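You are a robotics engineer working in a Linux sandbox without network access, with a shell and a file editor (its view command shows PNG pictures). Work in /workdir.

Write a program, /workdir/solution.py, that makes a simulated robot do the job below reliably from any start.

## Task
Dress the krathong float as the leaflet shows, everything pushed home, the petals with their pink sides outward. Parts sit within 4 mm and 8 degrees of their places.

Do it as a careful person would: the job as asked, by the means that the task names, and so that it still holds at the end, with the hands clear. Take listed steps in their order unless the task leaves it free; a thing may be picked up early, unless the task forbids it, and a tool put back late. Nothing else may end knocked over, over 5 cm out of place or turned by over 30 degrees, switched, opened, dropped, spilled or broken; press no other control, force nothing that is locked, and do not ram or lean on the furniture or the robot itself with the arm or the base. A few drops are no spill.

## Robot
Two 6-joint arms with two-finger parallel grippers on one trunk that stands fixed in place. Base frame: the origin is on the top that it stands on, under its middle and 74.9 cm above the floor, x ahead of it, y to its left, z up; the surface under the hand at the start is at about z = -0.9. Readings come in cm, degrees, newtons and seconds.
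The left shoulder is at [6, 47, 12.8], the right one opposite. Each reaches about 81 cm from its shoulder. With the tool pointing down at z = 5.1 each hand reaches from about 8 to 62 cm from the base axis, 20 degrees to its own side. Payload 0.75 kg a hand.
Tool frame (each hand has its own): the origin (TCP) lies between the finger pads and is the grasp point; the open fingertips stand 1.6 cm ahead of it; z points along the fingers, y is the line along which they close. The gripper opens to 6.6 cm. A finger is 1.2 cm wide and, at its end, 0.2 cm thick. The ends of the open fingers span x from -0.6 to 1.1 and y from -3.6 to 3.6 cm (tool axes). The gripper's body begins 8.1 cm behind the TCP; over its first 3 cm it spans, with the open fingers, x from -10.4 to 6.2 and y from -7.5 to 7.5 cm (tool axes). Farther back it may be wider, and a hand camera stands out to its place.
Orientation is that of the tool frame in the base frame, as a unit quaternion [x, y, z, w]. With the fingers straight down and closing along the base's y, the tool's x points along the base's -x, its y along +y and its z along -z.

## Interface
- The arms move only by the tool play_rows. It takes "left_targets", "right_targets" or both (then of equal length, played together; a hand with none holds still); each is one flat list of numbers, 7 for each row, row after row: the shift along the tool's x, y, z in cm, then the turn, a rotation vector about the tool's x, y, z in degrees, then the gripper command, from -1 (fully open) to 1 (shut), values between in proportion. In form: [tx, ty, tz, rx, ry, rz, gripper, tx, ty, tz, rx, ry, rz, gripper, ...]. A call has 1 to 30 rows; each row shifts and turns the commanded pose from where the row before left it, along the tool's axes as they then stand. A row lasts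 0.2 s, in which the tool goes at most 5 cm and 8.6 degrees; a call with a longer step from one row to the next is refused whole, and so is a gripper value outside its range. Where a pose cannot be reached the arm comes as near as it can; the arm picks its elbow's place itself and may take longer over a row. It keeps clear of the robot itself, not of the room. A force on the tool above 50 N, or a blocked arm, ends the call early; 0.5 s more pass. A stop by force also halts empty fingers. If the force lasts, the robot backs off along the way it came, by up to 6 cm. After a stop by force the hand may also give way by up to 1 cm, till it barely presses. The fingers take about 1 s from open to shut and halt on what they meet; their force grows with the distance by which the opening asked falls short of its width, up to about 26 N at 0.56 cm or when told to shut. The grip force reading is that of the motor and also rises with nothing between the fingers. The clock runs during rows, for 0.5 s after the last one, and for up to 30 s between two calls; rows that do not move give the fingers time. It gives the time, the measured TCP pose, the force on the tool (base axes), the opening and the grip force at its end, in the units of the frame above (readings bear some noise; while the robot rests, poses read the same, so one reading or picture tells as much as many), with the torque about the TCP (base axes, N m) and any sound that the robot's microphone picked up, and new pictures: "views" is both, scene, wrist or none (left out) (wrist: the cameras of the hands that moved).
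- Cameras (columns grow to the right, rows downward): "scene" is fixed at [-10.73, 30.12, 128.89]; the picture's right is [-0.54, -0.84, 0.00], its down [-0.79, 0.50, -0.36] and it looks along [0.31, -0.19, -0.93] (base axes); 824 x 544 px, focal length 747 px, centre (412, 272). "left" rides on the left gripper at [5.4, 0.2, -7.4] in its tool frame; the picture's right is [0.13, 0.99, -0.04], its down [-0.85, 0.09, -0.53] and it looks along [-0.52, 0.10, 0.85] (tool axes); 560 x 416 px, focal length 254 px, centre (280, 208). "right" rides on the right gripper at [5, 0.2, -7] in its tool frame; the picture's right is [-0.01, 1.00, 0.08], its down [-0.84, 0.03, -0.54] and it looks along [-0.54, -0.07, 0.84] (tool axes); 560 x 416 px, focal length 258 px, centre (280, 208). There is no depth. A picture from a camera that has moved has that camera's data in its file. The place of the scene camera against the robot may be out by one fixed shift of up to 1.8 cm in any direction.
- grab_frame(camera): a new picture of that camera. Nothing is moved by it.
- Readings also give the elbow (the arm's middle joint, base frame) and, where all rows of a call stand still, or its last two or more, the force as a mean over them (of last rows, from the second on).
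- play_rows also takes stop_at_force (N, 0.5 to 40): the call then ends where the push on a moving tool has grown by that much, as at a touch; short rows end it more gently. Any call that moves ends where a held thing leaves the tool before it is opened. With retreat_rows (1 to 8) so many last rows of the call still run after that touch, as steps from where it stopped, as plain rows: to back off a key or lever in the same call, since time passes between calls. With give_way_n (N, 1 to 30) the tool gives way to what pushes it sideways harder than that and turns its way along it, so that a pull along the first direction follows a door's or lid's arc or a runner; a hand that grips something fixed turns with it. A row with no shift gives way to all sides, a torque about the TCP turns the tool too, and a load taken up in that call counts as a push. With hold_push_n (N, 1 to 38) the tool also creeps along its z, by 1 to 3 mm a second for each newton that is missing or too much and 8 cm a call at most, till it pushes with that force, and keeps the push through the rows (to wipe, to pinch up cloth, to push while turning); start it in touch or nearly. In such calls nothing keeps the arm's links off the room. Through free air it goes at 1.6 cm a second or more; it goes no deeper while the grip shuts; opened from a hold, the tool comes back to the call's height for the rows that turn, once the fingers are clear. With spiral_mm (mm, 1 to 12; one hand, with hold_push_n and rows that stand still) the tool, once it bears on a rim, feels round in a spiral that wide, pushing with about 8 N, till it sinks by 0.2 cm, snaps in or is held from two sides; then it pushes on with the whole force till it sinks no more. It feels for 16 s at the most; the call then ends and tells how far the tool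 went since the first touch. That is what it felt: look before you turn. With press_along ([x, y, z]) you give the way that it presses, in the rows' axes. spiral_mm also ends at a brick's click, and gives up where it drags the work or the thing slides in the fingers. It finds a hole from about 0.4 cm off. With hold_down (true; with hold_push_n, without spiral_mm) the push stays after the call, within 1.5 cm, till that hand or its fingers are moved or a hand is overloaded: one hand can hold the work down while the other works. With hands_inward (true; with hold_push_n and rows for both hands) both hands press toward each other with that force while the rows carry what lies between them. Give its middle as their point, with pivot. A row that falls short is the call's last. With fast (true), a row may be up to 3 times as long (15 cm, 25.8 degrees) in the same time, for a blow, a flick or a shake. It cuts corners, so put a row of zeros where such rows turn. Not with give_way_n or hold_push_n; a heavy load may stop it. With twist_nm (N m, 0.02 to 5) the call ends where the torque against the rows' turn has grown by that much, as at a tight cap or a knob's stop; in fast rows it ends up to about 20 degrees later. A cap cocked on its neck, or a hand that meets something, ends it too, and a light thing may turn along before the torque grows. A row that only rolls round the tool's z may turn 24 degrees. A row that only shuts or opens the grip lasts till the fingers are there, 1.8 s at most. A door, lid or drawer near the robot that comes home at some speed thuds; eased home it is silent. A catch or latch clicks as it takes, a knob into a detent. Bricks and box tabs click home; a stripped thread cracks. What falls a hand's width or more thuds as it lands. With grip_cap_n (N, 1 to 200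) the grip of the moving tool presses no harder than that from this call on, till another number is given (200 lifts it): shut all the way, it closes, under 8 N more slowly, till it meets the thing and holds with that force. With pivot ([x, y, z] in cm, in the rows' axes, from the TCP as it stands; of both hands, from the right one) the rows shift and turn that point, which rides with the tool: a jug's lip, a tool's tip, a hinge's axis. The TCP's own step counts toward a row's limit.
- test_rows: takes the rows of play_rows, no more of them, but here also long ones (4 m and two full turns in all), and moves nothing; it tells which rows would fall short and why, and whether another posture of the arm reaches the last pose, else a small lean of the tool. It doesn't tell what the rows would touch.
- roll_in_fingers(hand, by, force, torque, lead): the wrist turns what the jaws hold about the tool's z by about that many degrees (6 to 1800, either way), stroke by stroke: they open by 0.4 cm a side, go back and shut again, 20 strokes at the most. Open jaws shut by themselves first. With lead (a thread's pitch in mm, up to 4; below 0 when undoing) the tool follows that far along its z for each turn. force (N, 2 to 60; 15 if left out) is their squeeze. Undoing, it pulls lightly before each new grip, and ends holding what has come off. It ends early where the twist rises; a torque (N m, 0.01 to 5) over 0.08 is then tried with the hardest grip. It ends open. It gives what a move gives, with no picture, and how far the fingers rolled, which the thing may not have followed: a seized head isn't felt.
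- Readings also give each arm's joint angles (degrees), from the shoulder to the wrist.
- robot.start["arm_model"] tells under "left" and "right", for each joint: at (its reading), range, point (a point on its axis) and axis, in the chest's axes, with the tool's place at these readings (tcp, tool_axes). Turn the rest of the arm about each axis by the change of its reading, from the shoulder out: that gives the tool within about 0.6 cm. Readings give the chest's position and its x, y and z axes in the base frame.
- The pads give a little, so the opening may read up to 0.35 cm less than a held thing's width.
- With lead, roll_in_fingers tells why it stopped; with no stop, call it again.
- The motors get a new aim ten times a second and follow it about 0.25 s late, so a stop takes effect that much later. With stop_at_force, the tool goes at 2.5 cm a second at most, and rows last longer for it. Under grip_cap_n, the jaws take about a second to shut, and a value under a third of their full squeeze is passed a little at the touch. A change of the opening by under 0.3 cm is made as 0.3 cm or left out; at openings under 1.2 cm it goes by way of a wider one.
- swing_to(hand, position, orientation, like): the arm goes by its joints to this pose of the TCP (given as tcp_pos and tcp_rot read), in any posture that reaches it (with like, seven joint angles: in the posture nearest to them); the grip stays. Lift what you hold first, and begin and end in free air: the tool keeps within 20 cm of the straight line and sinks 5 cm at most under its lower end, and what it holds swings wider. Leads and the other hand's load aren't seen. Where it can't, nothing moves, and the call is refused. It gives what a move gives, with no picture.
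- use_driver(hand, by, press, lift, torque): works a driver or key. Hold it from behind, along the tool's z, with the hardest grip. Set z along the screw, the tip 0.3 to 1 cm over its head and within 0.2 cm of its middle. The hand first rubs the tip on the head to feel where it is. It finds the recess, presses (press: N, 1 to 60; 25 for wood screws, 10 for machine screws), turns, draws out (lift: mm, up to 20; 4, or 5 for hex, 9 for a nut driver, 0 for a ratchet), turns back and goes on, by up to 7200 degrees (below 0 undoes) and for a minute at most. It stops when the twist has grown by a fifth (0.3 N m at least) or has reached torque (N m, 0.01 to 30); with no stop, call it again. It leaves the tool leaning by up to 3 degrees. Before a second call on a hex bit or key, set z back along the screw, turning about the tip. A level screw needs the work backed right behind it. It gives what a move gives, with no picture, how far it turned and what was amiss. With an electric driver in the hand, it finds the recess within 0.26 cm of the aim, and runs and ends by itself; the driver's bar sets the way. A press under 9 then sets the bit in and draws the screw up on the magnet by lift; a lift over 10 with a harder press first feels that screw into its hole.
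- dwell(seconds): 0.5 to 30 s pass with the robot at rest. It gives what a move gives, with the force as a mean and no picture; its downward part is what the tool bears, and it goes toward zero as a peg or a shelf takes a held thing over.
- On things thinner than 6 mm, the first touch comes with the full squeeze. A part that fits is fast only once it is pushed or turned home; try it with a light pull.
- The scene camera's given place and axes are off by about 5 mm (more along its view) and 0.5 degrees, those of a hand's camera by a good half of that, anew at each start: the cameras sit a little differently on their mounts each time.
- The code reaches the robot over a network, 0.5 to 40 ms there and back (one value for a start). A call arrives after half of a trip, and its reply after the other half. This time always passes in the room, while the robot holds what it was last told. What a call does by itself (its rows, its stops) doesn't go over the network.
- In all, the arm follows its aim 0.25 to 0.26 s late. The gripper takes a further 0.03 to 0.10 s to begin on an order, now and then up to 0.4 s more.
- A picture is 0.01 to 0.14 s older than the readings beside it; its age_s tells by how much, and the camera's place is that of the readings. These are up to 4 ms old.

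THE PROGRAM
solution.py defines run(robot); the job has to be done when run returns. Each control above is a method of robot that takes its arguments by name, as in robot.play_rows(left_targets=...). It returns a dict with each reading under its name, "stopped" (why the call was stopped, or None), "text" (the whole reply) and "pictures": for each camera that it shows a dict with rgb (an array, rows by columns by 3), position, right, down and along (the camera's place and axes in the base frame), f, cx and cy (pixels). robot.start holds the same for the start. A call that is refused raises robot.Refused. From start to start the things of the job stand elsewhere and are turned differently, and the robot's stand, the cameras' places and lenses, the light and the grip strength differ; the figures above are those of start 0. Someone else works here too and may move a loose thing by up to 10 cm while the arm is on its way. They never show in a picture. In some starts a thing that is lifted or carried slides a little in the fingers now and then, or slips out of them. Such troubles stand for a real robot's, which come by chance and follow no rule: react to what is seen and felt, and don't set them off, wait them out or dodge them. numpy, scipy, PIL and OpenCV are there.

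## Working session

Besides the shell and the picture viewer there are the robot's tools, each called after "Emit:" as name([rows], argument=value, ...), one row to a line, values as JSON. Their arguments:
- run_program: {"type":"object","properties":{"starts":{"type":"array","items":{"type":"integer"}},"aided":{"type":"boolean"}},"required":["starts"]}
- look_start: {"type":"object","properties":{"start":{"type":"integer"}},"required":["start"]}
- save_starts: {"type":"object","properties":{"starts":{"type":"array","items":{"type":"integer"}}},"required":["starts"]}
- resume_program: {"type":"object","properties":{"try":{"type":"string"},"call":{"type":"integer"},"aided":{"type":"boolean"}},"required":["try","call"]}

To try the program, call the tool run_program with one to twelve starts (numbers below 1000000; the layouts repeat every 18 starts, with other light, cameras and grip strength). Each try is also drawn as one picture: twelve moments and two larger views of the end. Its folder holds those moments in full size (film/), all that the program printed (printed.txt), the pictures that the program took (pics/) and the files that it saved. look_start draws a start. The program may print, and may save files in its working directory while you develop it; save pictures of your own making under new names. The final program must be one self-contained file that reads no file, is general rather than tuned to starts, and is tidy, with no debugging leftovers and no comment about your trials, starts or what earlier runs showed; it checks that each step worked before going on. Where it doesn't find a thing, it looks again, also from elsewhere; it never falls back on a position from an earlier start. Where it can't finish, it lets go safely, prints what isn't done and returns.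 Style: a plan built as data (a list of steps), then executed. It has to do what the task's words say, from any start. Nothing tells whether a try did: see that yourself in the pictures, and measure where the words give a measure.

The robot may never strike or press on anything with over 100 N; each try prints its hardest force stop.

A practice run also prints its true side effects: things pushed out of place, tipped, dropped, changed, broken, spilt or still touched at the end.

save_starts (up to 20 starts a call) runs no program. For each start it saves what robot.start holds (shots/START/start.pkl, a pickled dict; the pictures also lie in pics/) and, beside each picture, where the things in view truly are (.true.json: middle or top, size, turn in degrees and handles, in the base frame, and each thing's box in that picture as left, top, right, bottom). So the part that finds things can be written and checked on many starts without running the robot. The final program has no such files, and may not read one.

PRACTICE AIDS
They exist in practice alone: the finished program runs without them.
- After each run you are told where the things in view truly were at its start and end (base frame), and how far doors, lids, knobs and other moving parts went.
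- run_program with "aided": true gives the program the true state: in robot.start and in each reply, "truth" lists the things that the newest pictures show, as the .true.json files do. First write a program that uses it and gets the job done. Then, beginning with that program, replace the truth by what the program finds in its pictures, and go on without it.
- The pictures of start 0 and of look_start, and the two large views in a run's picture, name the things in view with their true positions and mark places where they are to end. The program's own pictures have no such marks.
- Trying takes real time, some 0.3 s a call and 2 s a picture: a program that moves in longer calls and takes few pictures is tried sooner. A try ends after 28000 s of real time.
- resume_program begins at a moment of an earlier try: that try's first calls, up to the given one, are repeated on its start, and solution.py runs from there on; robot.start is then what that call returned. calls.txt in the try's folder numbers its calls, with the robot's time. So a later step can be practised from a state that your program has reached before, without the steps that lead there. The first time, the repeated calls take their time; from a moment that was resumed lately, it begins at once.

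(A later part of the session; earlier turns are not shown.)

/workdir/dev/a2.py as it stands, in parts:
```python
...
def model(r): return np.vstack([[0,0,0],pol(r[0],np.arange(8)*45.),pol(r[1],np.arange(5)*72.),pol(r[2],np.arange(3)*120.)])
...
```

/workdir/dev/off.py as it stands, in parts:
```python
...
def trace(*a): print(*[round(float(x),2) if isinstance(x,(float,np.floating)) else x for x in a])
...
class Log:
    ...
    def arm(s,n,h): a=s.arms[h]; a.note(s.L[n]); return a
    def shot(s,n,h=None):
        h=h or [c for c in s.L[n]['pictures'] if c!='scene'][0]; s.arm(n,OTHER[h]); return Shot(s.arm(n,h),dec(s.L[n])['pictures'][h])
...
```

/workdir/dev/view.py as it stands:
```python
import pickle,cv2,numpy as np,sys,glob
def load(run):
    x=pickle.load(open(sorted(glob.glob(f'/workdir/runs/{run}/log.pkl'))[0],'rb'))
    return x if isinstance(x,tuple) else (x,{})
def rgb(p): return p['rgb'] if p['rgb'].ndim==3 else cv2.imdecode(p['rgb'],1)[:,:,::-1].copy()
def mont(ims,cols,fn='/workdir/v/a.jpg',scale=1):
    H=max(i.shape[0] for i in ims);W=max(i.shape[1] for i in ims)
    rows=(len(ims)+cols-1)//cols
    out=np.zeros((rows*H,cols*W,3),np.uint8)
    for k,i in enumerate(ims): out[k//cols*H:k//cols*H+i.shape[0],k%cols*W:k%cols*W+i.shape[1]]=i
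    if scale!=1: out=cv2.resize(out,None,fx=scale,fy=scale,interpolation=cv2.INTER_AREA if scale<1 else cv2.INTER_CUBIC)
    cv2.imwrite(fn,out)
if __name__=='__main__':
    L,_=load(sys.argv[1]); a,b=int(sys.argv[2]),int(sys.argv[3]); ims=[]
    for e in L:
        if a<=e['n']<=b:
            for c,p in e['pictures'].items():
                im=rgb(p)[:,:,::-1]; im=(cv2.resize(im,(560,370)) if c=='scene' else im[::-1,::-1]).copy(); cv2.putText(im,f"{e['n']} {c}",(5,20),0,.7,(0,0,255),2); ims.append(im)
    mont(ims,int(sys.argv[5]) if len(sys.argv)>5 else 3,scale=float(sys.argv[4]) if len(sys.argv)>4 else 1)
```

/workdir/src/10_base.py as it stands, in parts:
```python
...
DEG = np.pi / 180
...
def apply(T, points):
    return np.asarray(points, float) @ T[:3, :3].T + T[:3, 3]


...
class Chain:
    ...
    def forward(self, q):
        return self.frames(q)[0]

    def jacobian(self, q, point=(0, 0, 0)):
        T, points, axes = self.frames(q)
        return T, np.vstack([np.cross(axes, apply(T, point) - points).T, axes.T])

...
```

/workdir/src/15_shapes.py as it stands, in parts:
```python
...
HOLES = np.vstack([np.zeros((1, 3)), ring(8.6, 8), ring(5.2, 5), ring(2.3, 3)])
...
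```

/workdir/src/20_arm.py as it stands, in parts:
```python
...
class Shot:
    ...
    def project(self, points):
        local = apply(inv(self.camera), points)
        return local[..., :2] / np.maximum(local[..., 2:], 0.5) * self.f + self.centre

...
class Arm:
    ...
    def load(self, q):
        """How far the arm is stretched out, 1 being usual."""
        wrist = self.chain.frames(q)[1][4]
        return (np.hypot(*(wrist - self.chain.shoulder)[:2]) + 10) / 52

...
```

```bash
cd /workdir && awk '$1>=1196 && $1<=1213' runs/016_start193/trace.txt | cut -c1-150; cat > dev/g2.py <<'EOF'
exec(open('/workdir/dev/off.py').read())
lg=Log(sys.argv[1]); a,b=int(sys.argv[2]),int(sys.argv[3])
for n in range(a,b):
    e=lg.L[n]; k=[k for k in e['kw'] if k.endswith('targets')]
    if not k: continue
    h=k[0].split('_')[0]; arm=lg.arm(n,h); rows=np.array(e['kw'][k[0]]).reshape(-1,7)
    R=arm.model.forward(arm.q)[:3,:3]
    print(n,h,len(rows),'cmd',R@rows[:,:3].sum(0),R@rows[:,3:6].sum(0),'tcp',np.array(e[h+'_tcp_pos']),'q',arm.q/DEG,'F',np.array(e[h+'_contact_force']),np.array(e[h+'_wrist_torque']))
EOF
python dev/g2.py 016_start193 1198 1212
```

```text
1196 1817 creep -0.54 [0.01 0.04 1.86] [ 9.5 12.2  3.2] 0.34
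1197 1818 creep -0.5 [0.05 0.03 1.42] [ 9.3 11.5  3.2] 0.34
1198 1819 creep -0.54 [ 0.15 -0.07  1.22] [8.6 9.9 3. ] 0.34
1199 1819 creep -0.44 [ 0.16 -0.13  0.75] [ 8.5 10.3  2.3] 0.34
1200 1820 creep -0.4 [-0.01 -0.06  0.33] [ 8.8 10.9  3.1] 0.34
1201 1821 creep -0.35 [-0.01 -0.02  0.12] [8.1 9.1 3. ] 0.34
1202 1821 creep -0.35 [0.04 0.05 0.02] [6.  8.1 2.9] 0.34
1203 1822 creep -0.35 [ 0.04  0.03 -0.27] [6.2 7.7 3.3] 0.34
1204 1823 creep -0.35 [ 0.04  0.03 -0.61] [7.4 7.8 3.5] 0.34
1205 1824 creep -0.5 [-0.02  0.01 -0.67] [3.  4.4 1.2] 0.34
1206 1824 creep -0.5 [-0.05  0.04 -0.94] [3.9 4.6 3.9] 0.34
1207 1825 creep -0.5 [-0.02  0.08 -1.23] [2.8 4.4 4.1] 0.34
1208 1826 creep -0.5 [ 0.04  0.11 -1.4 ] [2.6 2.9 4.3] 0.34
1209 1826 creep -0.5 [-0.    0.07 -1.67] [1.8 3.9 3.9] 0.34
1210 1827 creep 1.45 [-0.24 -0.3   0.34] [-6.  -6.9 -4.1] 0.34
1210 1827 SUNK incense 14 0 1.67
1210 1827 STEP release
1213 1832 part incense 14 [ 0.04 -0.03 -0.16] [ 1.98 -2.1  -0.  ] [0.61]
1213 1832 STEP pick
1198 right 1 cmd [-0.03 -0.01 -0.54] [-0.07  0.06  0.02] tcp [42.38 -2.99 15.91] q [50.74 27.78 66.7  -1.09 62.12  2.23] F [8.6 9.9 3. ] [-0.16  0.23  0.01]
1199 right 1 cmd [-0.11  0.07 -0.43] [-0.05  0.06  0.02] tcp [42.37 -3.04 15.44] q [50.74 27.77 67.62 -1.18 61.2   2.24] F [ 8.5 10.3  2.3] [-0.16  0.2   0.01]
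1200 right 1 cmd [-0.12  0.11 -0.4 ] [-0.03  0.05  0.02] tcp [42.21 -2.97 15.02] q [50.95 27.77 68.42 -1.3  60.42  2.48] F [ 8.8 10.9  3.1] [-0.15  0.17 -0.01]
1201 right 1 cmd [ 0.01  0.06 -0.35] [-0.03  0.03  0.01] tcp [42.19 -2.94 14.81] q [50.99 27.75 68.9  -1.33 59.83  2.56] F [8.1 9.1 3. ] [-0.18  0.21  0.02]
1202 right 1 cmd [ 0.01  0.02 -0.35] [-0.03  0.03  0.01] tcp [42.21 -2.9  14.71] q [51.   27.76 69.12 -1.33 59.41  2.57] F [6.  8.1 2.9] [-0.14  0.17 -0.01]
1203 right 1 cmd [-0.02 -0.03 -0.35] [-0.05  0.04  0.01] tcp [42.2  -2.91 14.42] q [51.02 27.77 69.68 -1.41 58.8   2.65] F [6.2 7.7 3.3] [-0.25  0.2  -0.01]
1204 right 1 cmd [-0.02 -0.02 -0.35] [-0.04  0.04  0.01] tcp [42.19 -2.92 14.08] q [51.02 27.8  70.3  -1.41 58.09  2.7 ] F [7.4 7.8 3.5] [-0.22  0.21  0.03]
1205 right 1 cmd [ 0.01  0.01 -0.5 ] [-0.06  0.07  0.01] tcp [42.17 -2.91 14.02] q [51.03 27.77 70.48 -1.41 57.89  2.7 ] F [3.  4.4 1.2] [-0.2   0.   -0.01]
1206 right 1 cmd [ 0.03  0.   -0.5 ] [-0.07  0.09  0.01] tcp [42.14 -2.91 13.75] q [51.03 27.78 71.   -1.29 57.3   2.66] F [3.9 4.6 3.9] [-0.26  0.12  0.01]
1207 right 1 cmd [ 0.06 -0.02 -0.5 ] [-0.09  0.1   0.01] tcp [42.14 -2.89 13.46] q [51.03 27.79 71.59 -1.28 56.51  2.62] F [2.8 4.4 4.1] [-0.33  0.14 -0.01]
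1208 right 1 cmd [ 0.06 -0.03 -0.5 ] [-0.17  0.2  -0.01] tcp [42.18 -2.9  13.28] q [50.98 27.78 72.01 -1.23 55.9   2.59] F [2.6 2.9 4.3] [-0.35  0.24 -0.02]
1209 right 1 cmd [ 0.03 -0.04 -0.5 ] [-0.26  0.29 -0.  ] tcp [42.19 -2.93 13.01] q [50.88 27.94 72.22 -0.99 55.7   2.42] F [1.8 3.9 3.9] [-0.18  0.11 -0.04]
1210 right 1 cmd [-0.02 -0.04  1.45] [ 0.14 -0.12 -0.04] tcp [42.08 -3.1  13.36] q [50.85 27.93 71.31 -0.94 57.5   2.3 ] F [-6.  -6.9 -4.1] [ 0.28 -0.21  0.01]
1211 right 3 cmd [0. 0. 0.] [0. 0. 0.] tcp [42.11 -3.13 13.4 ] q [50.83 27.93 71.23 -1.01 57.61  2.31] F [-1.6 -1.9 -0.4] [-0.05  0.15  0.01]
```

```bash
cd /workdir && cat > dev/g3.py <<'EOF'
exec(open('/workdir/dev/off.py').read())
import re,pickle
num=lambda s:np.array(s.split(),float)
rows=[]
for run in sys.argv[1].split(','):
  for d in sorted(glob.glob('/workdir/runs/%s_start*'%run)):
    name=d.split('/')[-1]
    try: lg=Log(name)
    except Exception as e: print(name,e); continue
    C=[]
    for l in open(d+'/trace.txt'):
        w=l.split(); B=re.findall(r'\[([^\]]*)\]',l)
        if len(w)<3: continue
        if w[2]=='hover': C=[]; h=list(lg.L[int(w[0])]['pictures'])[0]
        elif w[2]=='creep': C.append((int(w[0]),float(w[3]),num(B[0])))
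        elif w[2] in('SUNK','MISS'):
            try: i=next(i for i,c in enumerate(C) if c[1]==-.35 and all(x[1] in(-.35,-.5) for x in C[i:-1]))
            except StopIteration: continue
            tau=[];lev=[];F=[];Q=[]
            for n,_,_ in C:
                e=lg.L[n]; a=lg.arm(n,h); T,J=a.model.jacobian(a.q); f=np.r_[np.array(e[h+'_contact_force'])/100,e[h+'_wrist_torque']]
                tau.append(J.T@f); lev.append(J[2]/100); F.append(f[:3]*100); Q.append(a.q)
            rows.append(dict(run=name,n=int(w[0]),res=w[2],kind=w[3],hole=int(w[4]),hand=h,i=i,z=-np.array([c[2][2] for c in C]),xy=np.array([c[2][:2] for c in C]),tau=np.array(tau),lev=np.array(lev),F=np.array(F),q=np.array(Q)))
pickle.dump(rows,open('/tmp/sinks.pkl','wb'))
EOF
python dev/g3.py 015,016; cat > dev/g4.py <<'EOF'
import pickle,numpy as np
np.set_printoptions(suppress=True, precision=1, linewidth=220)
R=pickle.load(open('/tmp/sinks.pkl','rb'))
for nm,fn in dict(Fz=lambda r:r['F'][:,2],elbow=lambda r:r['tau'][:,2]/r['lev'][:,2],etau=lambda r:r['tau'][:,2]*np.sign(r['lev'][:,2])*3).items():
    B=[];M=[]
    for r in R:
        if r['res']!='SUNK' or (r['run'],r['n'])==('016_start195',1196): continue
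        f=fn(r); i=r['i']; base=f[max(0,i-4):i].max(); mid=[x for x,z in zip(f[i:-1],r['z'][i:-1]) if z<1.55]
        B.append(base); M.append(max(mid))
    B,M=np.array(B),np.array(M)
    print(nm,'base',np.percentile(B,[0,3,50,97,100]),'mid',np.percentile(M,[0,3,50,90,97,99,100]),'mid-base',np.percentile(M-B,[50,90,95,97,99,100]))
    for k in ('marigold','petal','candle','incense'):
        S=[r for r in R if r['res']=='SUNK' and r['kind']==k and (r['run'],r['n'])!=('016_start195',1196)]
        d=[max(x for x,z in zip(fn(r)[r['i']:-1],r['z'][r['i']:-1]) if z<1.55)-fn(r)[max(0,r['i']-4):r['i']].max() for r in S]
        e=[fn(r)[-2]-fn(r)[max(0,r['i']-4):r['i']].max() for r in S]
        print('   ',k,np.percentile(d,[50,90,95,99,100]),'end',np.percentile(e,[0,10,25,50,75,90,100]))
print('levers',np.percentile([abs(r['lev'][-1,2])*100 for r in R],[0,10,50,90,100]))
EOF
python dev/g4.py
```

```text
Fz base [1.9 2.9 4.3 5.1 5.7] mid [ 1.5  3.4  4.4  5.4  7.   8.1 23.2] mid-base [ 0.1  1.4  1.9  2.6  4.  18.3]
    marigold [0.1 0.6 0.9 1.4 1.4] end [ 2.4  4.6  5.7  7.5  9.5 10.4 13.5]
    petal [ 0.3  1.7  2.4  3.5 15.2] end [-3.9  4.5  6.6  9.  11.3 13.2 16. ]
    candle [ 0.5  3.6  5.3 15.7 18.3] end [ 0.6  6.3  7.2 10.1 11.1 11.7 18.3]
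    incense [0.1 0.9 1.1 2.9 4.9] end [-3.7 -0.5  0.6  4.3  8.5 10.6 13.3]
elbow base [ 3.4  4.1  5.7 11.6 14.5] mid [-4.1  4.3  5.9  8.3 11.2 14.1 31.3] mid-base [ 0.1  1.6  2.4  3.1  4.8 24.3]
    marigold [0.2 1.1 1.5 2.3 3.1] end [-8.1  0.1  2.9  6.   9.3 11.1 14.6]
    petal [ 0.3  1.7  2.5  4.  13.9] end [-15.6   1.5   3.5   7.9  11.7  13.9  18.3]
    candle [ 0.2  4.4  6.6 20.8 24.3] end [-5.2  7.5  9.1 12.4 13.3 13.4 24.3]
    incense [-0.6  0.4  0.6  4.2  7.8] end [-10.6  -6.4  -3.8   4.7   9.9  13.9  18.9]
etau base [ 3.1  4.1  6.1 12.  14.9] mid [-4.7  4.   6.2  9.  11.4 14.5 34. ] mid-base [ 0.   1.6  2.4  3.3  5.3 26.3]
    marigold [0.1 1.2 1.5 2.4 3.1] end [-8.9  0.   2.9  6.  10.  11.8 16.2]
    petal [ 0.2  1.7  2.8  4.6 13.9] end [-15.3   1.5   3.6   8.1  11.6  13.6  16.5]
    candle [ 0.1  4.6  7.3 22.5 26.3] end [-4.9  8.2 10.  13.5 14.4 14.8 26.3]
    incense [-0.6  0.5  0.7  4.6  8.4] end [-11.7  -6.7  -3.9   5.   10.8  14.9  19.8]
levers [22.9 31.9 35.7 38.1 40.2]
```

```bash
cd /workdir && python dev/d5.py 016_start193 incense | cut -c1-170; python dev/d5.py 016_start183 petal | cut -c1-170; cat dev/view.py | head -40
```

```text
972 r MISS 14 x -0.14 y 0.05 d -0.04 hov [ 0.03 -0.03  0.01] 0 False [0. 0. 0.]  G[ 5.01  0.01 10.24] [0.49 0.69]
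1000 r MISS 14 x -0.10 y 0.00 d -0.06 hov [ 0.04 -0.04 -0.  ] 0 False [0. 0. 0.]  G[ 4.88  0.   10.27] [0.49 0.69]
1023 r MISS 14 x 0.11 y -0.06 d -0.06 hov [-0.02  0.   -0.01] 0 False [0. 0. 0.]  
1047 r MISS 14 x -0.21 y 0.12 d -0.04 hov [ 0.01 -0.    0.03] 0 False [0. 0. 0.]  
1069 r MISS 14 x -0.04 y 0.03 d -0.03 hov [ 0.04 -0.05  0.03] 0 False [0. 0. 0.]  G[ 4.57  0.01 10.41] [0.5 0.7]
1086 r MISS 14 x 0.11 y -0.03 d -0.02 hov [ 0.01 -0.01  0.02] 0 False [0. 0. 0.]  
1124 r MISS 14 x -0.26 y 0.08 d 0.01 hov [-0.  0. -0.] 0 False [0. 0. 0.]  
1146 r MISS 14 x -0.10 y 0.06 d -0.09 hov [ 0.03 -0.05 -0.  ] 0 False [0. 0. 0.]  G[ 4.14 -0.01 10.56] [0.51 0.69]
1183 r SUNK 14 x 0.00 y -0.00 d 1.67 hov [ 0.02 -0.    0.03] 2 True [-0.1 -0.7 -0. ] peek G[ 4.1  -0.02 10.58] [0.49 0.69]
1239 r MISS 15 x -0.04 y 0.06 d -0.13 hov [ 0.12 -0.1   0.11] 0 False [0. 0. 0.]  G[ 4.58 -0.01 10.35] [0.51 0.7 ]
1259 r MISS 15 x 0.06 y 0.02 d -0.06 hov [ 0.11 -0.12  0.06] 0 False [0. 0. 0.]  G[ 4.61 -0.   10.4 ] [0.49 0.69]
1276 r MISS 15 x -0.03 y 0.04 d -0.04 hov [ 0.05 -0.04  0.02] 0 False [0. 0. 0.]  
1292 r MISS 15 x -0.10 y 0.09 d -0.03 hov [ 0.02 -0.02  0.  ] 0 False [0. 0. 0.]  
1314 r MISS 15 x -0.02 y 0.05 d -0.09 hov [ 0.07 -0.12 -0.  ] 0 False [0. 0. 0.]  G[ 4.38  0.01 10.53] [0.49 0.69]
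1339 r MISS 15 x 0.06 y 0.02 d -0.05 hov [ 0.04 -0.04  0.03] 0 False [0. 0. 0.]  
1354 r MISS 15 x -0.21 y 0.02 d -0.06 hov [-0.01 -0.01 -0.04] 0 False [0. 0. 0.]  
1376 r MISS 15 x -0.05 y -0.07 d -0.07 hov [ 0.07 -0.08  0.03] 1 True [-0.8 -1.5 -0. ] peek G[ 3.78 -0.01 10.74] [0.49 0.69]
1409 r SUNK 15 x -0.02 y 0.01 d 1.72 hov [ 0.03 -0.05  0.02] 2 True [-0.1 -0.7  0. ] peek G[ 3.69 -0.02 10.78] [0.48 0.69]
1459 r MISS 16 x 0.02 y 0.02 d -0.49 hov [ 0.   -0.03 -0.05] 1 True [-0.3 -0.9 -0. ] peek G[ 4.03 -0.01 10.75] [0.49 0.7 ]
1491 r MISS 16 x -0.00 y -0.00 d -0.08 hov [ 0.04 -0.05  0.03] 0 False [0. 0. 0.]  G[ 4.03 -0.   10.7 ] [0.5 0.7]
1507 r MISS 16 x 0.03 y 0.06 d -0.07 hov [-0.  0. -0.] 0 False [0. 0. 0.]  
1524 r MISS 16 x -0.02 y -0.02 d -0.06 hov [-0.04  0.05 -0.01] 0 False [0. 0. 0.]  
1546 r SUNK 16 x -0.04 y -0.05 d 1.87 hov [ 0.   -0.02 -0.01] 1 True [-0.4 -1.  -0. ] peek G[ 3.66 -0.02 10.8 ] [0.49 0.69]
357 l MISS 4 x 0.07 y -0.01 d 0.12 hov [-0.01  0.   -0.01] 5 True [0.5 0.2 0.2]  G[ 1.77 -0.9   7.22] [0.49 0.66]
378 l MISS 4 x 0.04 y 0.06 d 0.06 hov [-0.02 -0.02 -0.01] 4 True [-0.2 -0.1  0.2]  G[ 1.86 -0.59  7.2 ] [0.53 0.67]
393 l MISS 4 x 0.03 y -0.03 d 0.05 hov [0.06 0.06 0.  ] 5 True [0.  0.  0.2]  
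408 l SUNK 4 x -0.10 y 0.03 d 1.92 hov [-0.   -0.01 -0.01] 5 True [0.1 0.2 0.2]  
445 l MISS 5 x -0.09 y 0.05 d 0.13 hov [-0.08  0.02 -0.  ] 5 True [-0.1 -0.2  0. ]  G[ 1.88 -1.12  7.37] [0.53 0.65]
465 l MISS 5 x 0.02 y -0.03 d 0.03 hov [-0.03 -0.03  0.01] 5 True [0.1 0.1 0.1]  G[ 1.99 -0.8   7.36] [0.53 0.64]
487 l MISS 5 x 0.18 y 0.04 d -0.1 hov [-0.07 -0.04  0.02] 5 True [-0.   0.1  0.3]  
503 l SUNK 5 x -0.12 y -0.04 d 1.93 hov [-0.05 -0.08 -0.02] 6 True [-0.  -0.   0.2]  
546 r SUNK 7 x -0.01 y 0.03 d 1.83 hov [-0.02  0.04  0.06] 4 True [ 0.7  1.2 -0. ]  G[ 2.25 -1.55  7.04] [0.42 0.6 ]
588 r SUNK 6 x 0.07 y 0.04 d 1.9 hov [ 0.02 -0.05  0.02] 6 True [ 0.1 -0.9  0. ]  G[2.3  1.85 7.02] [0.53 0.59]
631 l MISS 4 x -0.00 y -0.00 d 0.07 hov [ 0.03 -0.01  0.01] 6 True [0.2 0.5 0.2]  G[ 1.57 -0.78  7.3 ] [0.51 0.66]
651 l MISS 4 x 0.01 y 0.05 d 0.04 hov [-0.03 -0.04 -0.01] 6 True [-0.1  0.2  0.1]  G[ 1.65 -0.68  7.34] [0.5  0.66]
678 l MISS 4 x 0.16 y 0.03 d 0.08 hov [ 0.   -0.01  0.01] 6 True [-0.2 -0.1  0.1]  
694 l MISS 4 x -0.10 y -0.01 d 2.89 hov [-0.01 -0.01 -0.  ] 5 True [-0.   0.3  0.2]  
726 l MISS 4 x 0.07 y 0.02 d -0.01 hov [ 0.05 -0.01 -0.02] 6 True [ 0.2 -0.3  0.2]  G[ 1.63 -0.69  7.3 ] [0.49 0.66]
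748 l MISS 4 x 0.18 y -0.03 d 0.07 hov [-0.03 -0.02  0.01] 6 True [-0.  -0.   0.1]  
769 l SUNK 4 x -0.23 y -0.03 d 1.92 hov [0.05 0.05 0.01] 4 True [-0.   0.1  0. ]  
806 l MISS 5 x -0.05 y -0.00 d -0.15 hov [-0.04 -0.04  0.01] 4 True [-0.2 -0.2  0.3]  G[ 1.85 -0.95  7.3 ] [0.46 0.68]
831 l SUNK 5 x 0.02 y -0.04 d 1.98 hov [ 0.02  0.02 -0.  ] 4 True [0.1 0.  0.2]  G[ 1.76 -0.93  7.35] [0.46 0.66]
876 r SUNK 8 x -0.02 y -0.00 d 1.79 hov [ 0.1   0.11 -0.07] 3 True [0.5 0.7 0.4]  G[ 3.12 -2.08  6.68] [0.49 0.64]
920 l MISS 5 x -0.08 y 0.29 d 0.08 hov [ 0.01  0.01 -0.  ] 4 True [-0.4  0.2  0.2]  G[ 1.93 -1.18  7.3 ] [0.55 0.68]
947 l MISS 5 x 0.04 y 0.02 d 0.16 hov [ 0.05 -0.01 -0.02] 4 True [-0.1 -0.   0.2]  G[ 1.92 -1.14  7.36] [0.52 0.67]
971 l SUNK 5 x 0.09 y 0.04 d 1.95 hov [0.04 0.11 0.01] 4 True [-0.   0.2  0.1]  
1031 l MISS 1 x -0.06 y 0.07 d -0.07 hov [-0.   -0.01 -0.03] 0 False [0. 0. 0.]  G[4.92 1.2  5.54] [0.48 0.73]
1065 l MISS 1 x -0.03 y 0.01 d -0.11 hov [ 0.07  0.1  -0.01] 0 False [0. 0. 0.]  G[4.89 0.84 5.56] [0.48 0.72]
1093 l MISS 1 x -0.06 y -0.05 d 0.55 hov [-0.   -0.01 -0.01] 0 False [0. 0. 0.]  
1132 l MISS 1 x -0.12 y 0.11 d -0.09 hov [-0.02 -0.03 -0.  ] 0 False [0. 0. 0.]  
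1168 l MISS 1 x -0.00 y 0.03 d -0.02 hov [ 0.    0.03 -0.01] 0 False [0. 0. 0.]  G[4.82 0.85 5.78] [0.47 0.74]
1185 l MISS 1 x 0.22 y 0.03 d -0.05 hov [-0.01 -0.03  0.  ] 0 False [0. 0. 0.]  
1215 l MISS 1 x -0.19 y 0.06 d -0.03 hov [ 0.01  0.03 -0.01] 0 False [0. 0. 0.]  
1240 l MISS 1 x -0.00 y -0.04 d -0.07 hov [ 0.   -0.01  0.01] 0 False [0. 0. 0.]  G[4.81 0.88 5.73] [0.44 0.72]
1285 l SUNK 1 x -0.00 y 0.03 d 1.84 hov [-0.    0.01  0.  ] 0 False [0. 0. 0.]  G[4.81 0.89 5.68] [0.43 0.72]
1324 l MISS 2 x -0.01 y -0.00 d 0.13 hov [-0.02  0.02  0.01] 3 True [0.  1.2 0.3]  G[2.3  1.68 7.18] [0.37 0.67]
1345 l SUNK 2 x -0.03 y 0.01 d 1.92 hov [ 0.02 -0.01 -0.  ] 4 True [-0.   0.1  0.1]  G[2.42 1.07 7.31] [0.47 0.71]
1383 l MISS 3 x 0.02 y -0.07 d 0.09 hov [-0.03 -0.1   0.02] 5 True [-0.8  1.  -0. ]  G[1.32 1.95 7.38] [0.39 0.69]
1406 l SUNK 3 x 0.01 y -0.01 d 1.89 hov [0.03 0.06 0.  ] 5 True [0.1 0.  0.1]  G[1.43 1.18 7.5 ] [0.47 0.7 ]
import pickle,cv2,numpy as np,sys,glob
def load(run):
    x=pickle.load(open(sorted(glob.glob(f'/workdir/runs/{run}/log.pkl'))[0],'rb'))
    return x if isinstance(x,tuple) else (x,{})
def rgb(p): return p['rgb'] if p['rgb'].ndim==3 else cv2.imdecode(p['rgb'],1)[:,:,::-1].copy()
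def mont(ims,cols,fn='/workdir/v/a.jpg',scale=1):
    H=max(i.shape[0] for i in ims);W=max(i.shape[1] for i in ims)
    rows=(len(ims)+cols-1)//cols
    out=np.zeros((rows*H,cols*W,3),np.uint8)
    for k,i in enumerate(ims): out[k//cols*H:k//cols*H+i.shape[0],k%cols*W:k%cols*W+i.shape[1]]=i
    if scale!=1: out=cv2.resize(out,None,fx=scale,fy=scale,interpolation=cv2.INTER_AREA if scale<1 else cv2.INTER_CUBIC)
    cv2.imwrite(fn,out)
if __name__=='__main__':
    L,_=load(sys.argv[1]); a,b=int(sys.argv[2]),int(sys.argv[3]); ims=[]
    for e in L:
        if a<=e['n']<=b:
            for c,p in e['pictures'].items():
                im=rgb(p)[:,:,::-1]; im=(cv2.resize(im,(560,370)) if c=='scene' else im[::-1,::-1]).copy(); cv2.putText(im,f"{e['n']} {c}",(5,20),0,.7,(0,0,255),2); ims.append(im)
    mont(ims,int(sys.argv[5]) if len(sys.argv)>5 else 3,scale=float(sys.argv[4]) if len(sys.argv)>4 else 1)
```

```bash
cd /workdir && cat > dev/h1.py <<'EOF'
exec(open('/workdir/dev/off.py').read())
ims=[]
for spec in sys.argv[1:]:
    name,ns=spec.split(':'); lg=Log(name)
    for n in map(int,ns.split(',')):
        st=lg.L[n]['state']; sh=lg.shot(n); im=(255*(sh.rgb/255.)**.7).astype(np.uint8)[:,:,::-1].copy()
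        for i,p in enumerate(sh.project(apply(st['top'],HOLES*st['s']))):
            if i not in [h for _,_,h in st['parts']]: cv2.circle(im,tuple(p.round().astype(int).tolist()),8,(0,0,255),1)
        im=im[::-1,::-1].copy(); cv2.putText(im,'%s %d'%(name[-3:],n),(5,20),0,.6,(0,0,255),2); ims.append(im)
mont(ims,2)
EOF
python dev/h1.py 016_start193:972,1239 016_start183:631,1031
```

```text
(no output)
```

View /workdir/v/a.jpg

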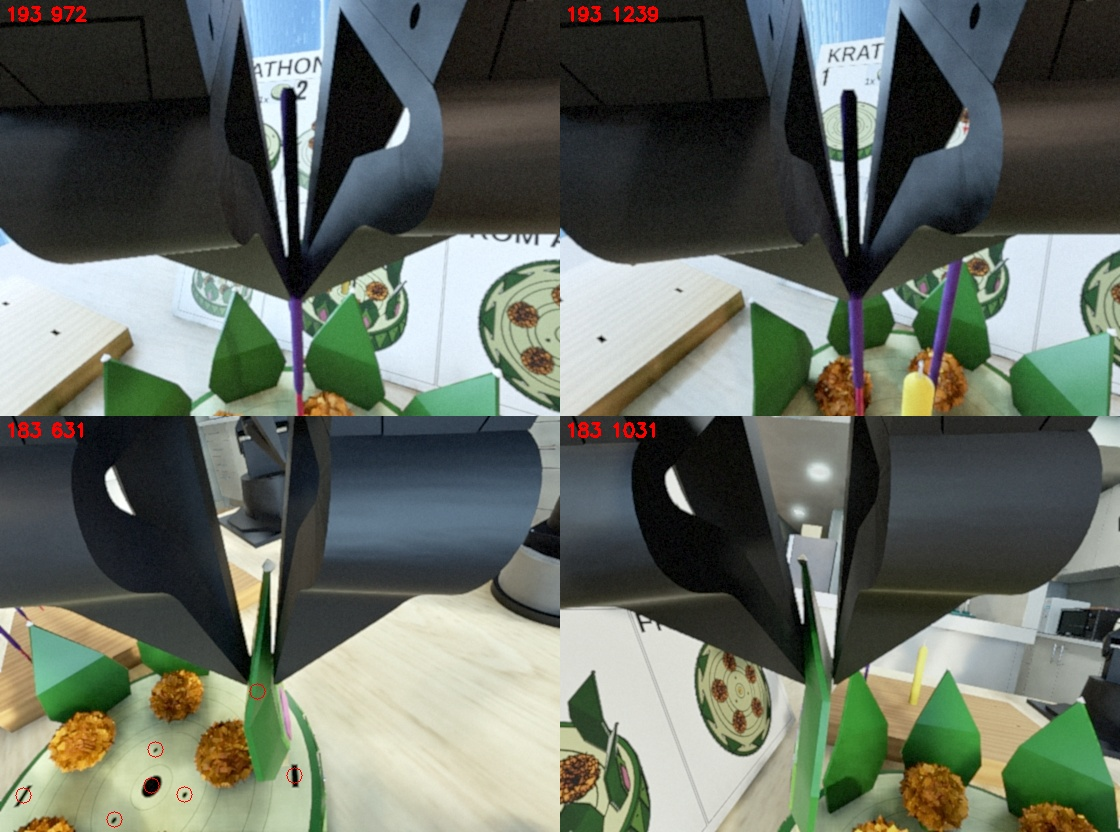

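```bash
cd /workdir && awk '$1>=990 && $1<=1045' runs/016_start189/trace.txt | grep -v "seated\|stage" | cut -c1-150; echo; awk '$1>=640 && $1<=690' runs/016_start193/trace.txt | grep -v "seated\|creep" | cut -c1-220; grep "seated" runs/016_start183/trace.txt | awk '$6=="True" && $NF<0.45'; cat dev/kept.py
```

```text
991 1486 register [15 14] [ 0.03 -0.63 -0.01  0.    0.   -0.15] 0.02
991 1486 part candle 0 [0.   0.01 0.35] [-1.23  1.02  0.  ] [0.54]
991 1486 STEP pick
996 1497 part incense None [-0.06 -0.05  0.02] [1.22 0.42 0.  ] [0.69]
998 1500 creep -0.44 [ 0.08 -0.11  0.34] [0.9 0.4 4.3] 2.36
999 1501 creep -0.34 [ 0.08 -0.14  0.01] [ 1.7 -0.3  3.8] 2.36
1000 1502 creep 0 [ 0.04 -0.04 -0.05] [ 1.4 -0.4  4.5] 2.36
1001 1503 grip 0.06
1003 1507 TROUBLE the fingers missed the incense
1003 1507 STEP wake
1005 1509 STEP inspect_float
1012 1530 locate [37.32 -2.71  3.66] 1.0 2.93 0.49
1012 1530 STEP survey
1032 1593 rack [ 33.6  -30.25   1.16] [24.32 30.84] 614.5
1032 1593 rack [36.15 27.2   1.16] [24.45 30.8 ] 621.75
1032 1593 stand incense [ 43.77 -37.98   0.78] -0.02 0.61 0.7 [44, 0, 64, 60]
1032 1593 stand incense [ 44.06 -30.55   0.62] -0.01 0.57 0.71 [72, 69, 65, 62]
1032 1593 stand incense [ 44.2  -23.17   0.61] 0.02 0.46 0.66 [65, 65, 62, 64]
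1032 1593 STEP choose_stations
1032 1593 STEP pick
1037 1616 part incense None [ 0.02 -0.07 -0.03] [ 0.73 -0.44  0.  ] [0.75]
1039 1619 creep -0.34 [-0.09  0.07  0.33] [1.4 0.  5.3] 2.24
1040 1620 creep -0.33 [-0.15  0.08  0.03] [ 1.6 -0.6  4.8] 2.24
1041 1620 creep 0 [-0.16  0.07 -0.18] [-2.5  0.1  3.6] 2.24
1042 1623 grip 0.34
1043 1624 creep 0.65 [-0.16 -0.02 -0.  ] [-2.9  1.1 -3.9] 0.36
1044 1624 creep 0.65 [-0.2  -0.13  0.31] [-4.7 -1.9 -4.9] 0.34
1045 1625 creep 0.65 [-0.24 -0.13  0.69] [-2.8 -0.7 -5.9] 0.34

645 1097 grip 0.73
652 1102 STEP gauge
658 1114 gauge petal [2.48 0.26 4.22] [-0.32  0.26 -0.1 ] [-3.43  0.56 -0.9 ] [0.36 0.69] 0.73 2.5
658 1114 STEP insert
658 1114 TROUBLE the left hand can't reach its goal
658 1114 STEP wake
660 1116 STEP inspect_float
666 1136 locate [40.47 -2.47  3.25] 0.0 0.95 0.51
666 1136 STEP choose_stations
666 1136 stage marigold 0.0 []
666 1136 stage petal 17.59 [('l', None, 3, 4.9, 35), ('l', 3, 4, 7.4, 25), ('l', None, 1, 5.0, 45), ('l', None, 2, 5.0, 35), ('l', None, 3, 7.4, 21)]
666 1136 stage candle 3.08 [('r', None, 0, 8.0, 30)]
666 1136 stage incense 9.4 [('r', None, 14, 11.5, 25), ('r', None, 15, 11.5, 25), ('r', None, 16, 11.5, 25)]
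666 1136 STEP gauge
673 1155 gauge petal [2.47 0.11 4.25] [-0.01 -0.15  0.03] [ 2.92 -1.02  0.18] [0.41 0.7 ] 0.73 1
673 1155 STEP insert
677 1163 hover [ 0.02 -0.06 -0.01] [0.56 0.72] 0.73
677 1163 register [ 0  3 14] [-0.64 -0.12  0.25  0.02 -0.05  0.24] 0.28
689 1172 SUNK petal 3 0 1.79
689 1172 STEP release
1714 2298 seated candle 0 True [-0.17 -0.02  0.08] 2.0 0.31
"""python dev/kept.py RUN tag[:step] [first last]"""
exec(open('/workdir/dev/off.py').read())
lg=Log(sys.argv[1]); tag,_,step=sys.argv[2].partition(':'); a,b=(int(x) for x in sys.argv[3:5]) if len(sys.argv)>4 else (0,1e9); ims=[]
N=dict(orange='marigold',green='petal',yellow='candle',purple='incense')
for t,shots,tint,T,floor in lg.ex['kept']:
    for n,h in shots:
        st=lg.L[n]['state']
        if (t==tag or tag=='all') and a<=n<=b and (not step or st['step']==step):
            ims.append(draw(lg.shot(n,h),Kind(N[tint],st['s']).solids,T,size=260,floor=floor,txt=f'{n} {t} {h}'))
mont(ims[:35],7)
```

```bash
cd /workdir && cat > /tmp/x.py <<'EOF'
exec(open('/workdir/dev/off.py').read())
lg=Log('016_start189')
for n in range(999,1005):
    e=lg.L[n]; print(n,e['time'],e['right_grip_width'],e['right_grasp_force'],e['right_tcp_pos'],{k:(np.round(v,2).tolist()[:7] if k.endswith('targets') else v) for k,v in e['kw'].items()})
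for n in range(1040,1044):
    e=lg.L[n]; print(n,e['time'],e['right_grip_width'],e['right_grasp_force'],e['right_tcp_pos'])
for t,shots,tint,T,floor in lg.ex['kept']:
    if t=='part' and shots[0][0] in (996,1037): print(shots,T[:3,3],T[:3,2],apply(T,(0,0,11.5)))
EOF
python /tmp/x.py; grep -h " grip " runs/016_*/trace.txt | awk '$4<0.5{print $4}' | sort | uniq -c; grep "stand incense" runs/016_start189/trace.txt | head -4; python dev/kept.py 016_start189 part 990 1040
```

```text
999 1501.3 2.36 0.1 [44.04, -38.3, 11.64] {'views': 'none', 'right_targets': [0.18, 0.1, 0.29, -0.02, 0.03, -0.01, 0.33]}
1000 1502.1 2.36 0.0 [44.01, -38.21, 11.59] {'views': 'none', 'right_targets': [0.03, 0.12, -0.01, -0.02, -0.0, -0.01, 0.33]}
1001 1503.8 0.06 33.3 [44.02, -38.09, 11.6] {'views': 'none', 'right_targets': [0.0, 0.0, 0.0, 0.0, 0.0, 0.0, 1.0], 'grip_cap_n': 20}
1002 1505.2 1.66 0.0 [44.01, -38.09, 11.59] {'views': 'none', 'right_targets': [0.0, 0.0, 0.0, 0.0, 0.0, 0.0, 0.51], 'grip_cap_n': 200}
1003 1507.5 1.66 0.0 [40.9, -38.99, 17.56] {'views': 'none', 'right_targets': [-0.22, -0.01, -0.92, 0.03, -0.58, -0.0, 0.51]}
1004 1508.3 1.66 0.0 [40.89, -39.0, 17.57] {'hand': 'left', 'position': [18.12206424152154, 11.684430773722195, 16.25973125394037], 'like': [69.88121281688184, -18.724120229966626, 0.0, 134.07426932534898, 6.7360015148588595, 19.410820870380633, -3.7449228773201457], 'orientation': [0.5167911844373104, 0.7639674656341038, -0.24278262151292584, 0.3005614443533928]}
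1040 1620.0 2.24 0.1 [42.94, -38.09, 11.59]
1041 1620.7 2.24 0.1 [42.93, -38.1, 11.39]
1042 1623.2 0.34 19.9 [42.96, -38.1, 11.36]
1043 1624.0 0.36 20.6 [42.87, -38.11, 11.37]
[(996, 'right')] [ 44.45 -37.88   0.51] [ 0.01 -0.02  1.  ] [ 44.54 -38.13  12.01]
[(1037, 'right')] [ 43.8  -38.05   0.46] [-0.01 -0.01  1.  ] [ 43.71 -38.2   11.96]
      1 0.06
      3 0.31
      5 0.32
      4 0.33
     12 0.34
      1 0.35
      6 0.36
      5 0.37
62 165 stand incense [ 44.28 -37.54   0.92] -0.01 0.6 0.68 [36, 0, 64, 61]
62 165 stand incense [ 44.64 -30.1    0.57] -0.01 0.54 0.69 [71, 69, 62, 62]
62 165 stand incense [ 44.83 -22.77   0.76] 0.01 0.44 0.64 [66, 67, 62, 66]
1032 1593 stand incense [ 43.77 -37.98   0.78] -0.02 0.61 0.7 [44, 0, 64, 60]
```

```bash
cd /workdir && cat > /tmp/x.py <<'EOF'
import pickle,numpy as np
np.set_printoptions(suppress=True, precision=1, linewidth=220)
R=pickle.load(open('/tmp/sinks.pkl','rb'))
for run in sorted({r['run'] for r in R}):
    print(run,*[(h,np.percentile(np.concatenate([r['F'][max(0,r['i']-4):r['i'],2] for r in R if r['run']==run and r['hand']==h] or [[0]]),[50,90,100])) for h in ('left','right')])
np.set_printoptions(precision=2)
print('SUNK with force>7 early')
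for r in R:
    i=r['i']; z=r['z'][i-1:-1]; f=r['F'][i-1:-1,2]
    if r['res']=='SUNK' and f[z<1.55].max()>6.8: print(r['run'],r['n'],r['kind'],z,f.round(0))
print('MISS')
for r in R[::1]:
    i=r['i']; z=r['z'][i-1:-1]; f=r['F'][i-1:-1,2]
    if r['res']=='MISS' and r['run'][-3:] in('183','188','196','189'): print(r['run'][-3:],r['n'],r['kind'],z,f.round(0))
EOF
python /tmp/x.py; grep -h seated runs/016_*/trace.txt | sed 's/\[.*\]//' | awk '$6=="True"{print $4,$7,$8}' | sort -k2 -n -r | head -6;  grep -h seated runs/016_*/trace.txt | sed 's/\[.*\]//' | awk '$6=="True"{print $4,$7,$8}' | sort -k3 -n | head -8
```

```text
015_start1 ('left', array([4. , 4.6, 5. ])) ('right', array([3. , 3.9, 5.2]))
015_start10 ('left', array([3.8, 4.5, 4.9])) ('right', array([3.2, 4.3, 4.7]))
015_start11 ('left', array([3.5, 4.6, 5.1])) ('right', array([3.9, 4.9, 5.6]))
015_start12 ('left', array([4.1, 4.6, 4.7])) ('right', array([3.9, 4.7, 5. ]))
015_start2 ('left', array([3.4, 4. , 4.8])) ('right', array([3.4, 4.1, 4.6]))
015_start3 ('left', array([3.8, 4.1, 4.2])) ('right', array([4. , 4.5, 4.8]))
015_start4 ('left', array([3.8, 4.7, 5.7])) ('right', array([3.8, 4.4, 4.6]))
015_start5 ('left', array([4. , 4.7, 5. ])) ('right', array([4. , 4.6, 5.2]))
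015_start6 ('left', array([3.8, 4.7, 4.9])) ('right', array([3.9, 4.9, 5.5]))
016_start180 ('left', array([3.8, 4.3, 5.1])) ('right', array([3.6, 4.2, 4.8]))
016_start181 ('left', array([4.2, 4.8, 5.3])) ('right', array([3. , 4.1, 4.6]))
016_start183 ('left', array([3.5, 4.4, 4.8])) ('right', array([3.8, 4.5, 5.2]))
016_start184 ('left', array([3.9, 4.7, 5. ])) ('right', array([3.3, 4.2, 4.9]))
016_start187 ('left', array([3.8, 4.5, 4.7])) ('right', array([3.4, 4.2, 4.6]))
016_start188 ('left', array([3.4, 4.4, 4.8])) ('right', array([3.6, 4.2, 4.6]))
016_start189 ('left', array([3.8, 4.6, 5.3])) ('right', array([ 4.1,  5.1, 15.2]))
016_start193 ('left', array([3.7, 4.4, 4.7])) ('right', array([3.7, 4.4, 5.1]))
016_start194 ('left', array([3.8, 4.4, 4.9])) ('right', array([3.4, 4. , 4.8]))
016_start195 ('left', array([3.9, 4.7, 5.4])) ('right', array([4. , 4.7, 5.1]))
016_start196 ('left', array([4.1, 4.7, 5.1])) ('right', array([3.4, 4.3, 5. ]))
016_start197 ('left', array([4.2, 4.7, 5. ])) ('right', array([3.4, 4.1, 4.7]))
SUNK with force>7 early
015_start1 606 petal [-0.38  0.04  0.07  0.58  1.04  1.55  1.75  1.76] [ 5.  4.  8.  4.  4.  4. 12. 12.]
015_start11 914 candle [-0.42 -0.23  0.2   0.55  0.87  1.43  1.52  1.52  1.52  1.54  1.54] [ 4.  7.  4.  4.  4.  4. 11. 18. 14. 19. 23.]
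015_start3 664 petal [-0.35  0.02  0.11  0.2   0.89  1.41  1.87  1.92  1.92] [ 3.  4.  4.  7.  4.  4.  4. 11. 13.]
015_start4 362 petal [-0.36  0.03  0.17  0.63  1.07  1.6   1.91  1.88] [ 4.  5.  7.  4.  4.  4.  8. 13.]
015_start6 589 petal [-0.31  0.01  0.    0.83  1.25  1.61  1.95  1.97] [ 3.  5.  7.  4.  4.  4.  7. 13.]
016_start188 499 petal [-0.33  0.02  0.02  0.68  1.28  1.7   1.7 ] [4. 6. 7. 3. 1. 2. 9.]
016_start188 731 petal [-0.31  0.03  0.07  0.68  1.21  1.62  1.73  1.74] [ 4.  5. 10.  4.  4.  4. 13. 15.]
016_start188 828 petal [-0.35 -0.08  0.18  0.57  0.74  0.83  0.89  0.92  1.72] [ 4.  4.  5.  4.  9. 11. 16. 20. 18.]
016_start193 729 petal [-0.43  0.29  0.38  0.82  1.02  1.77  1.78] [ 4. -1.  2.  2.  8.  4. 12.]
016_start194 877 candle [-0.29  0.15  0.45  0.8   1.09  1.24  1.55  1.77] [ 4.  4.  4.  4.  6.  8. 10. 11.]
016_start194 1050 incense [-0.41  0.01  0.24  0.59  0.89  1.17  1.64  1.86  2.09] [4. 7. 9. 8. 8. 8. 8. 9. 8.]
016_start195 904 petal [-0.34 -0.06 -0.05  0.55  1.    1.27  1.8   1.79] [3. 4. 7. 4. 2. 4. 5. 9.]
016_start195 1112 candle [-0.48 -0.13  0.38  0.76  1.13  1.5   1.58  1.75] [ 4.  2.  2.  4.  5.  8. 15. 12.]
016_start195 1196 incense [-0.29  0.04  0.16  0.21  0.84  0.95  1.37  1.42  1.48  1.82] [ 3.  4.  8. 15.  8. 13. 12. 12. 14. 14.]
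MISS
183 366 petal [-0.32  0.02  0.04  0.12] [ 3.  4.  6. 11.]
183 386 petal [-0.38 -0.03  0.04  0.06] [ 4.  4. 10. 13.]
183 401 petal [-0.27  0.02  0.02  0.05] [ 4.  5.  6. 12.]
183 454 petal [-0.36 -0.02 -0.01  0.13] [ 4.  4.  2. 11.]
183 480 petal [-0.34 -0.03  0.04  0.03] [4. 3. 3. 8.]
183 497 petal [-0.47 -0.02 -0.09 -0.1 ] [ 2.  1. -3.  0.]
183 639 petal [-0.34 -0.11  0.02  0.07] [ 2.  4. 10. 15.]
183 671 petal [-0.34  0.01  0.05  0.04] [ 4.  5. 11. 15.]
183 687 petal [-0.35  0.03  0.08  0.08] [ 3.  4. 10. 14.]
183 707 petal [-0.29  0.02  0.04  0.51  1.12  1.55  2.1   2.4   2.89] [4. 4. 6. 3. 3. 4. 4. 5. 5.]
183 741 petal [-0.7  -0.41 -0.03 -0.03 -0.01] [ 4.  4.  4.  6. 10.]
183 762 petal [-0.34 -0.03  0.02  0.07] [ 4.  4.  8. 14.]
183 821 petal [-0.26 -0.24 -0.15] [ 2. -1.  3.]
183 936 petal [-0.31 -0.23  0.02  0.08] [3. 3. 9. 1.]
183 964 petal [-0.26  0.01  0.01  0.16] [1. 2. 5. 1.]
183 1051 petal [-0.29 -0.09 -0.1  -0.07] [ 3.  4.  6. 11.]
183 1085 petal [-0.34 -0.13 -0.13 -0.11] [3. 4. 5. 7.]
183 1121 petal [-0.37 -0.11 -0.12  0.09  0.51  0.55] [3. 6. 5. 6. 8. 6.]
183 1152 petal [-0.38 -0.13 -0.1  -0.09] [ 4.  5. 10. 12.]
183 1176 petal [-0.39 -0.04 -0.02 -0.02] [4. 4. 8. 8.]
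183 1207 petal [-0.39 -0.05 -0.04 -0.05] [4. 4. 5. 8.]
183 1224 petal [-0.31 -0.05 -0.05 -0.03] [4. 5. 6. 9.]
183 1260 petal [-0.26 -0.07 -0.1  -0.07] [ 4.  4.  6. 11.]
183 1333 petal [-0.4  -0.01 -0.    0.13] [5. 4. 7. 9.]
183 1391 petal [-0.41 -0.05  0.06  0.09] [3. 4. 8. 9.]
183 1519 incense [-0.25 -0.2   0.02  0.03] [2. 2. 3. 2.]
183 1551 incense [-0.47 -0.23 -0.07 -0.08] [3. 3. 5. 8.]
183 1581 incense [-0.42 -0.21 -0.04 -0.03] [ 3.  4. 12. 15.]
188 593 petal [-0.39 -0.01  0.02  0.13] [3. 4. 9. 4.]
188 703 petal [-0.33  0.01  0.06  0.05] [ 4.  3. 10. 14.]
188 977 incense [-0.47 -0.14  0.03 -0.  ] [ 3.  4. -4. -2.]
189 944 candle [-0.51 -0.51 -0.53] [11. 16. 17.]
196 138 marigold [-0.4  -0.07 -0.08 -0.04] [0. 2. 2. 7.]
196 453 petal [-0.31 -0.24  0.08  0.11] [2. 2. 3. 3.]
incense 8.74 0.29
incense 8.02 0.29
petal 4.9 0.59
petal 4.49 0.66
petal 4.21 0.53
petal 4.13 0.56
incense 8.02 0.29
incense 8.74 0.29
candle 2.0 0.31
candle 1.55 0.37
candle 3.24 0.43
petal 2.54 0.44
candle 1.4 0.45
petal 1.79 0.45
```

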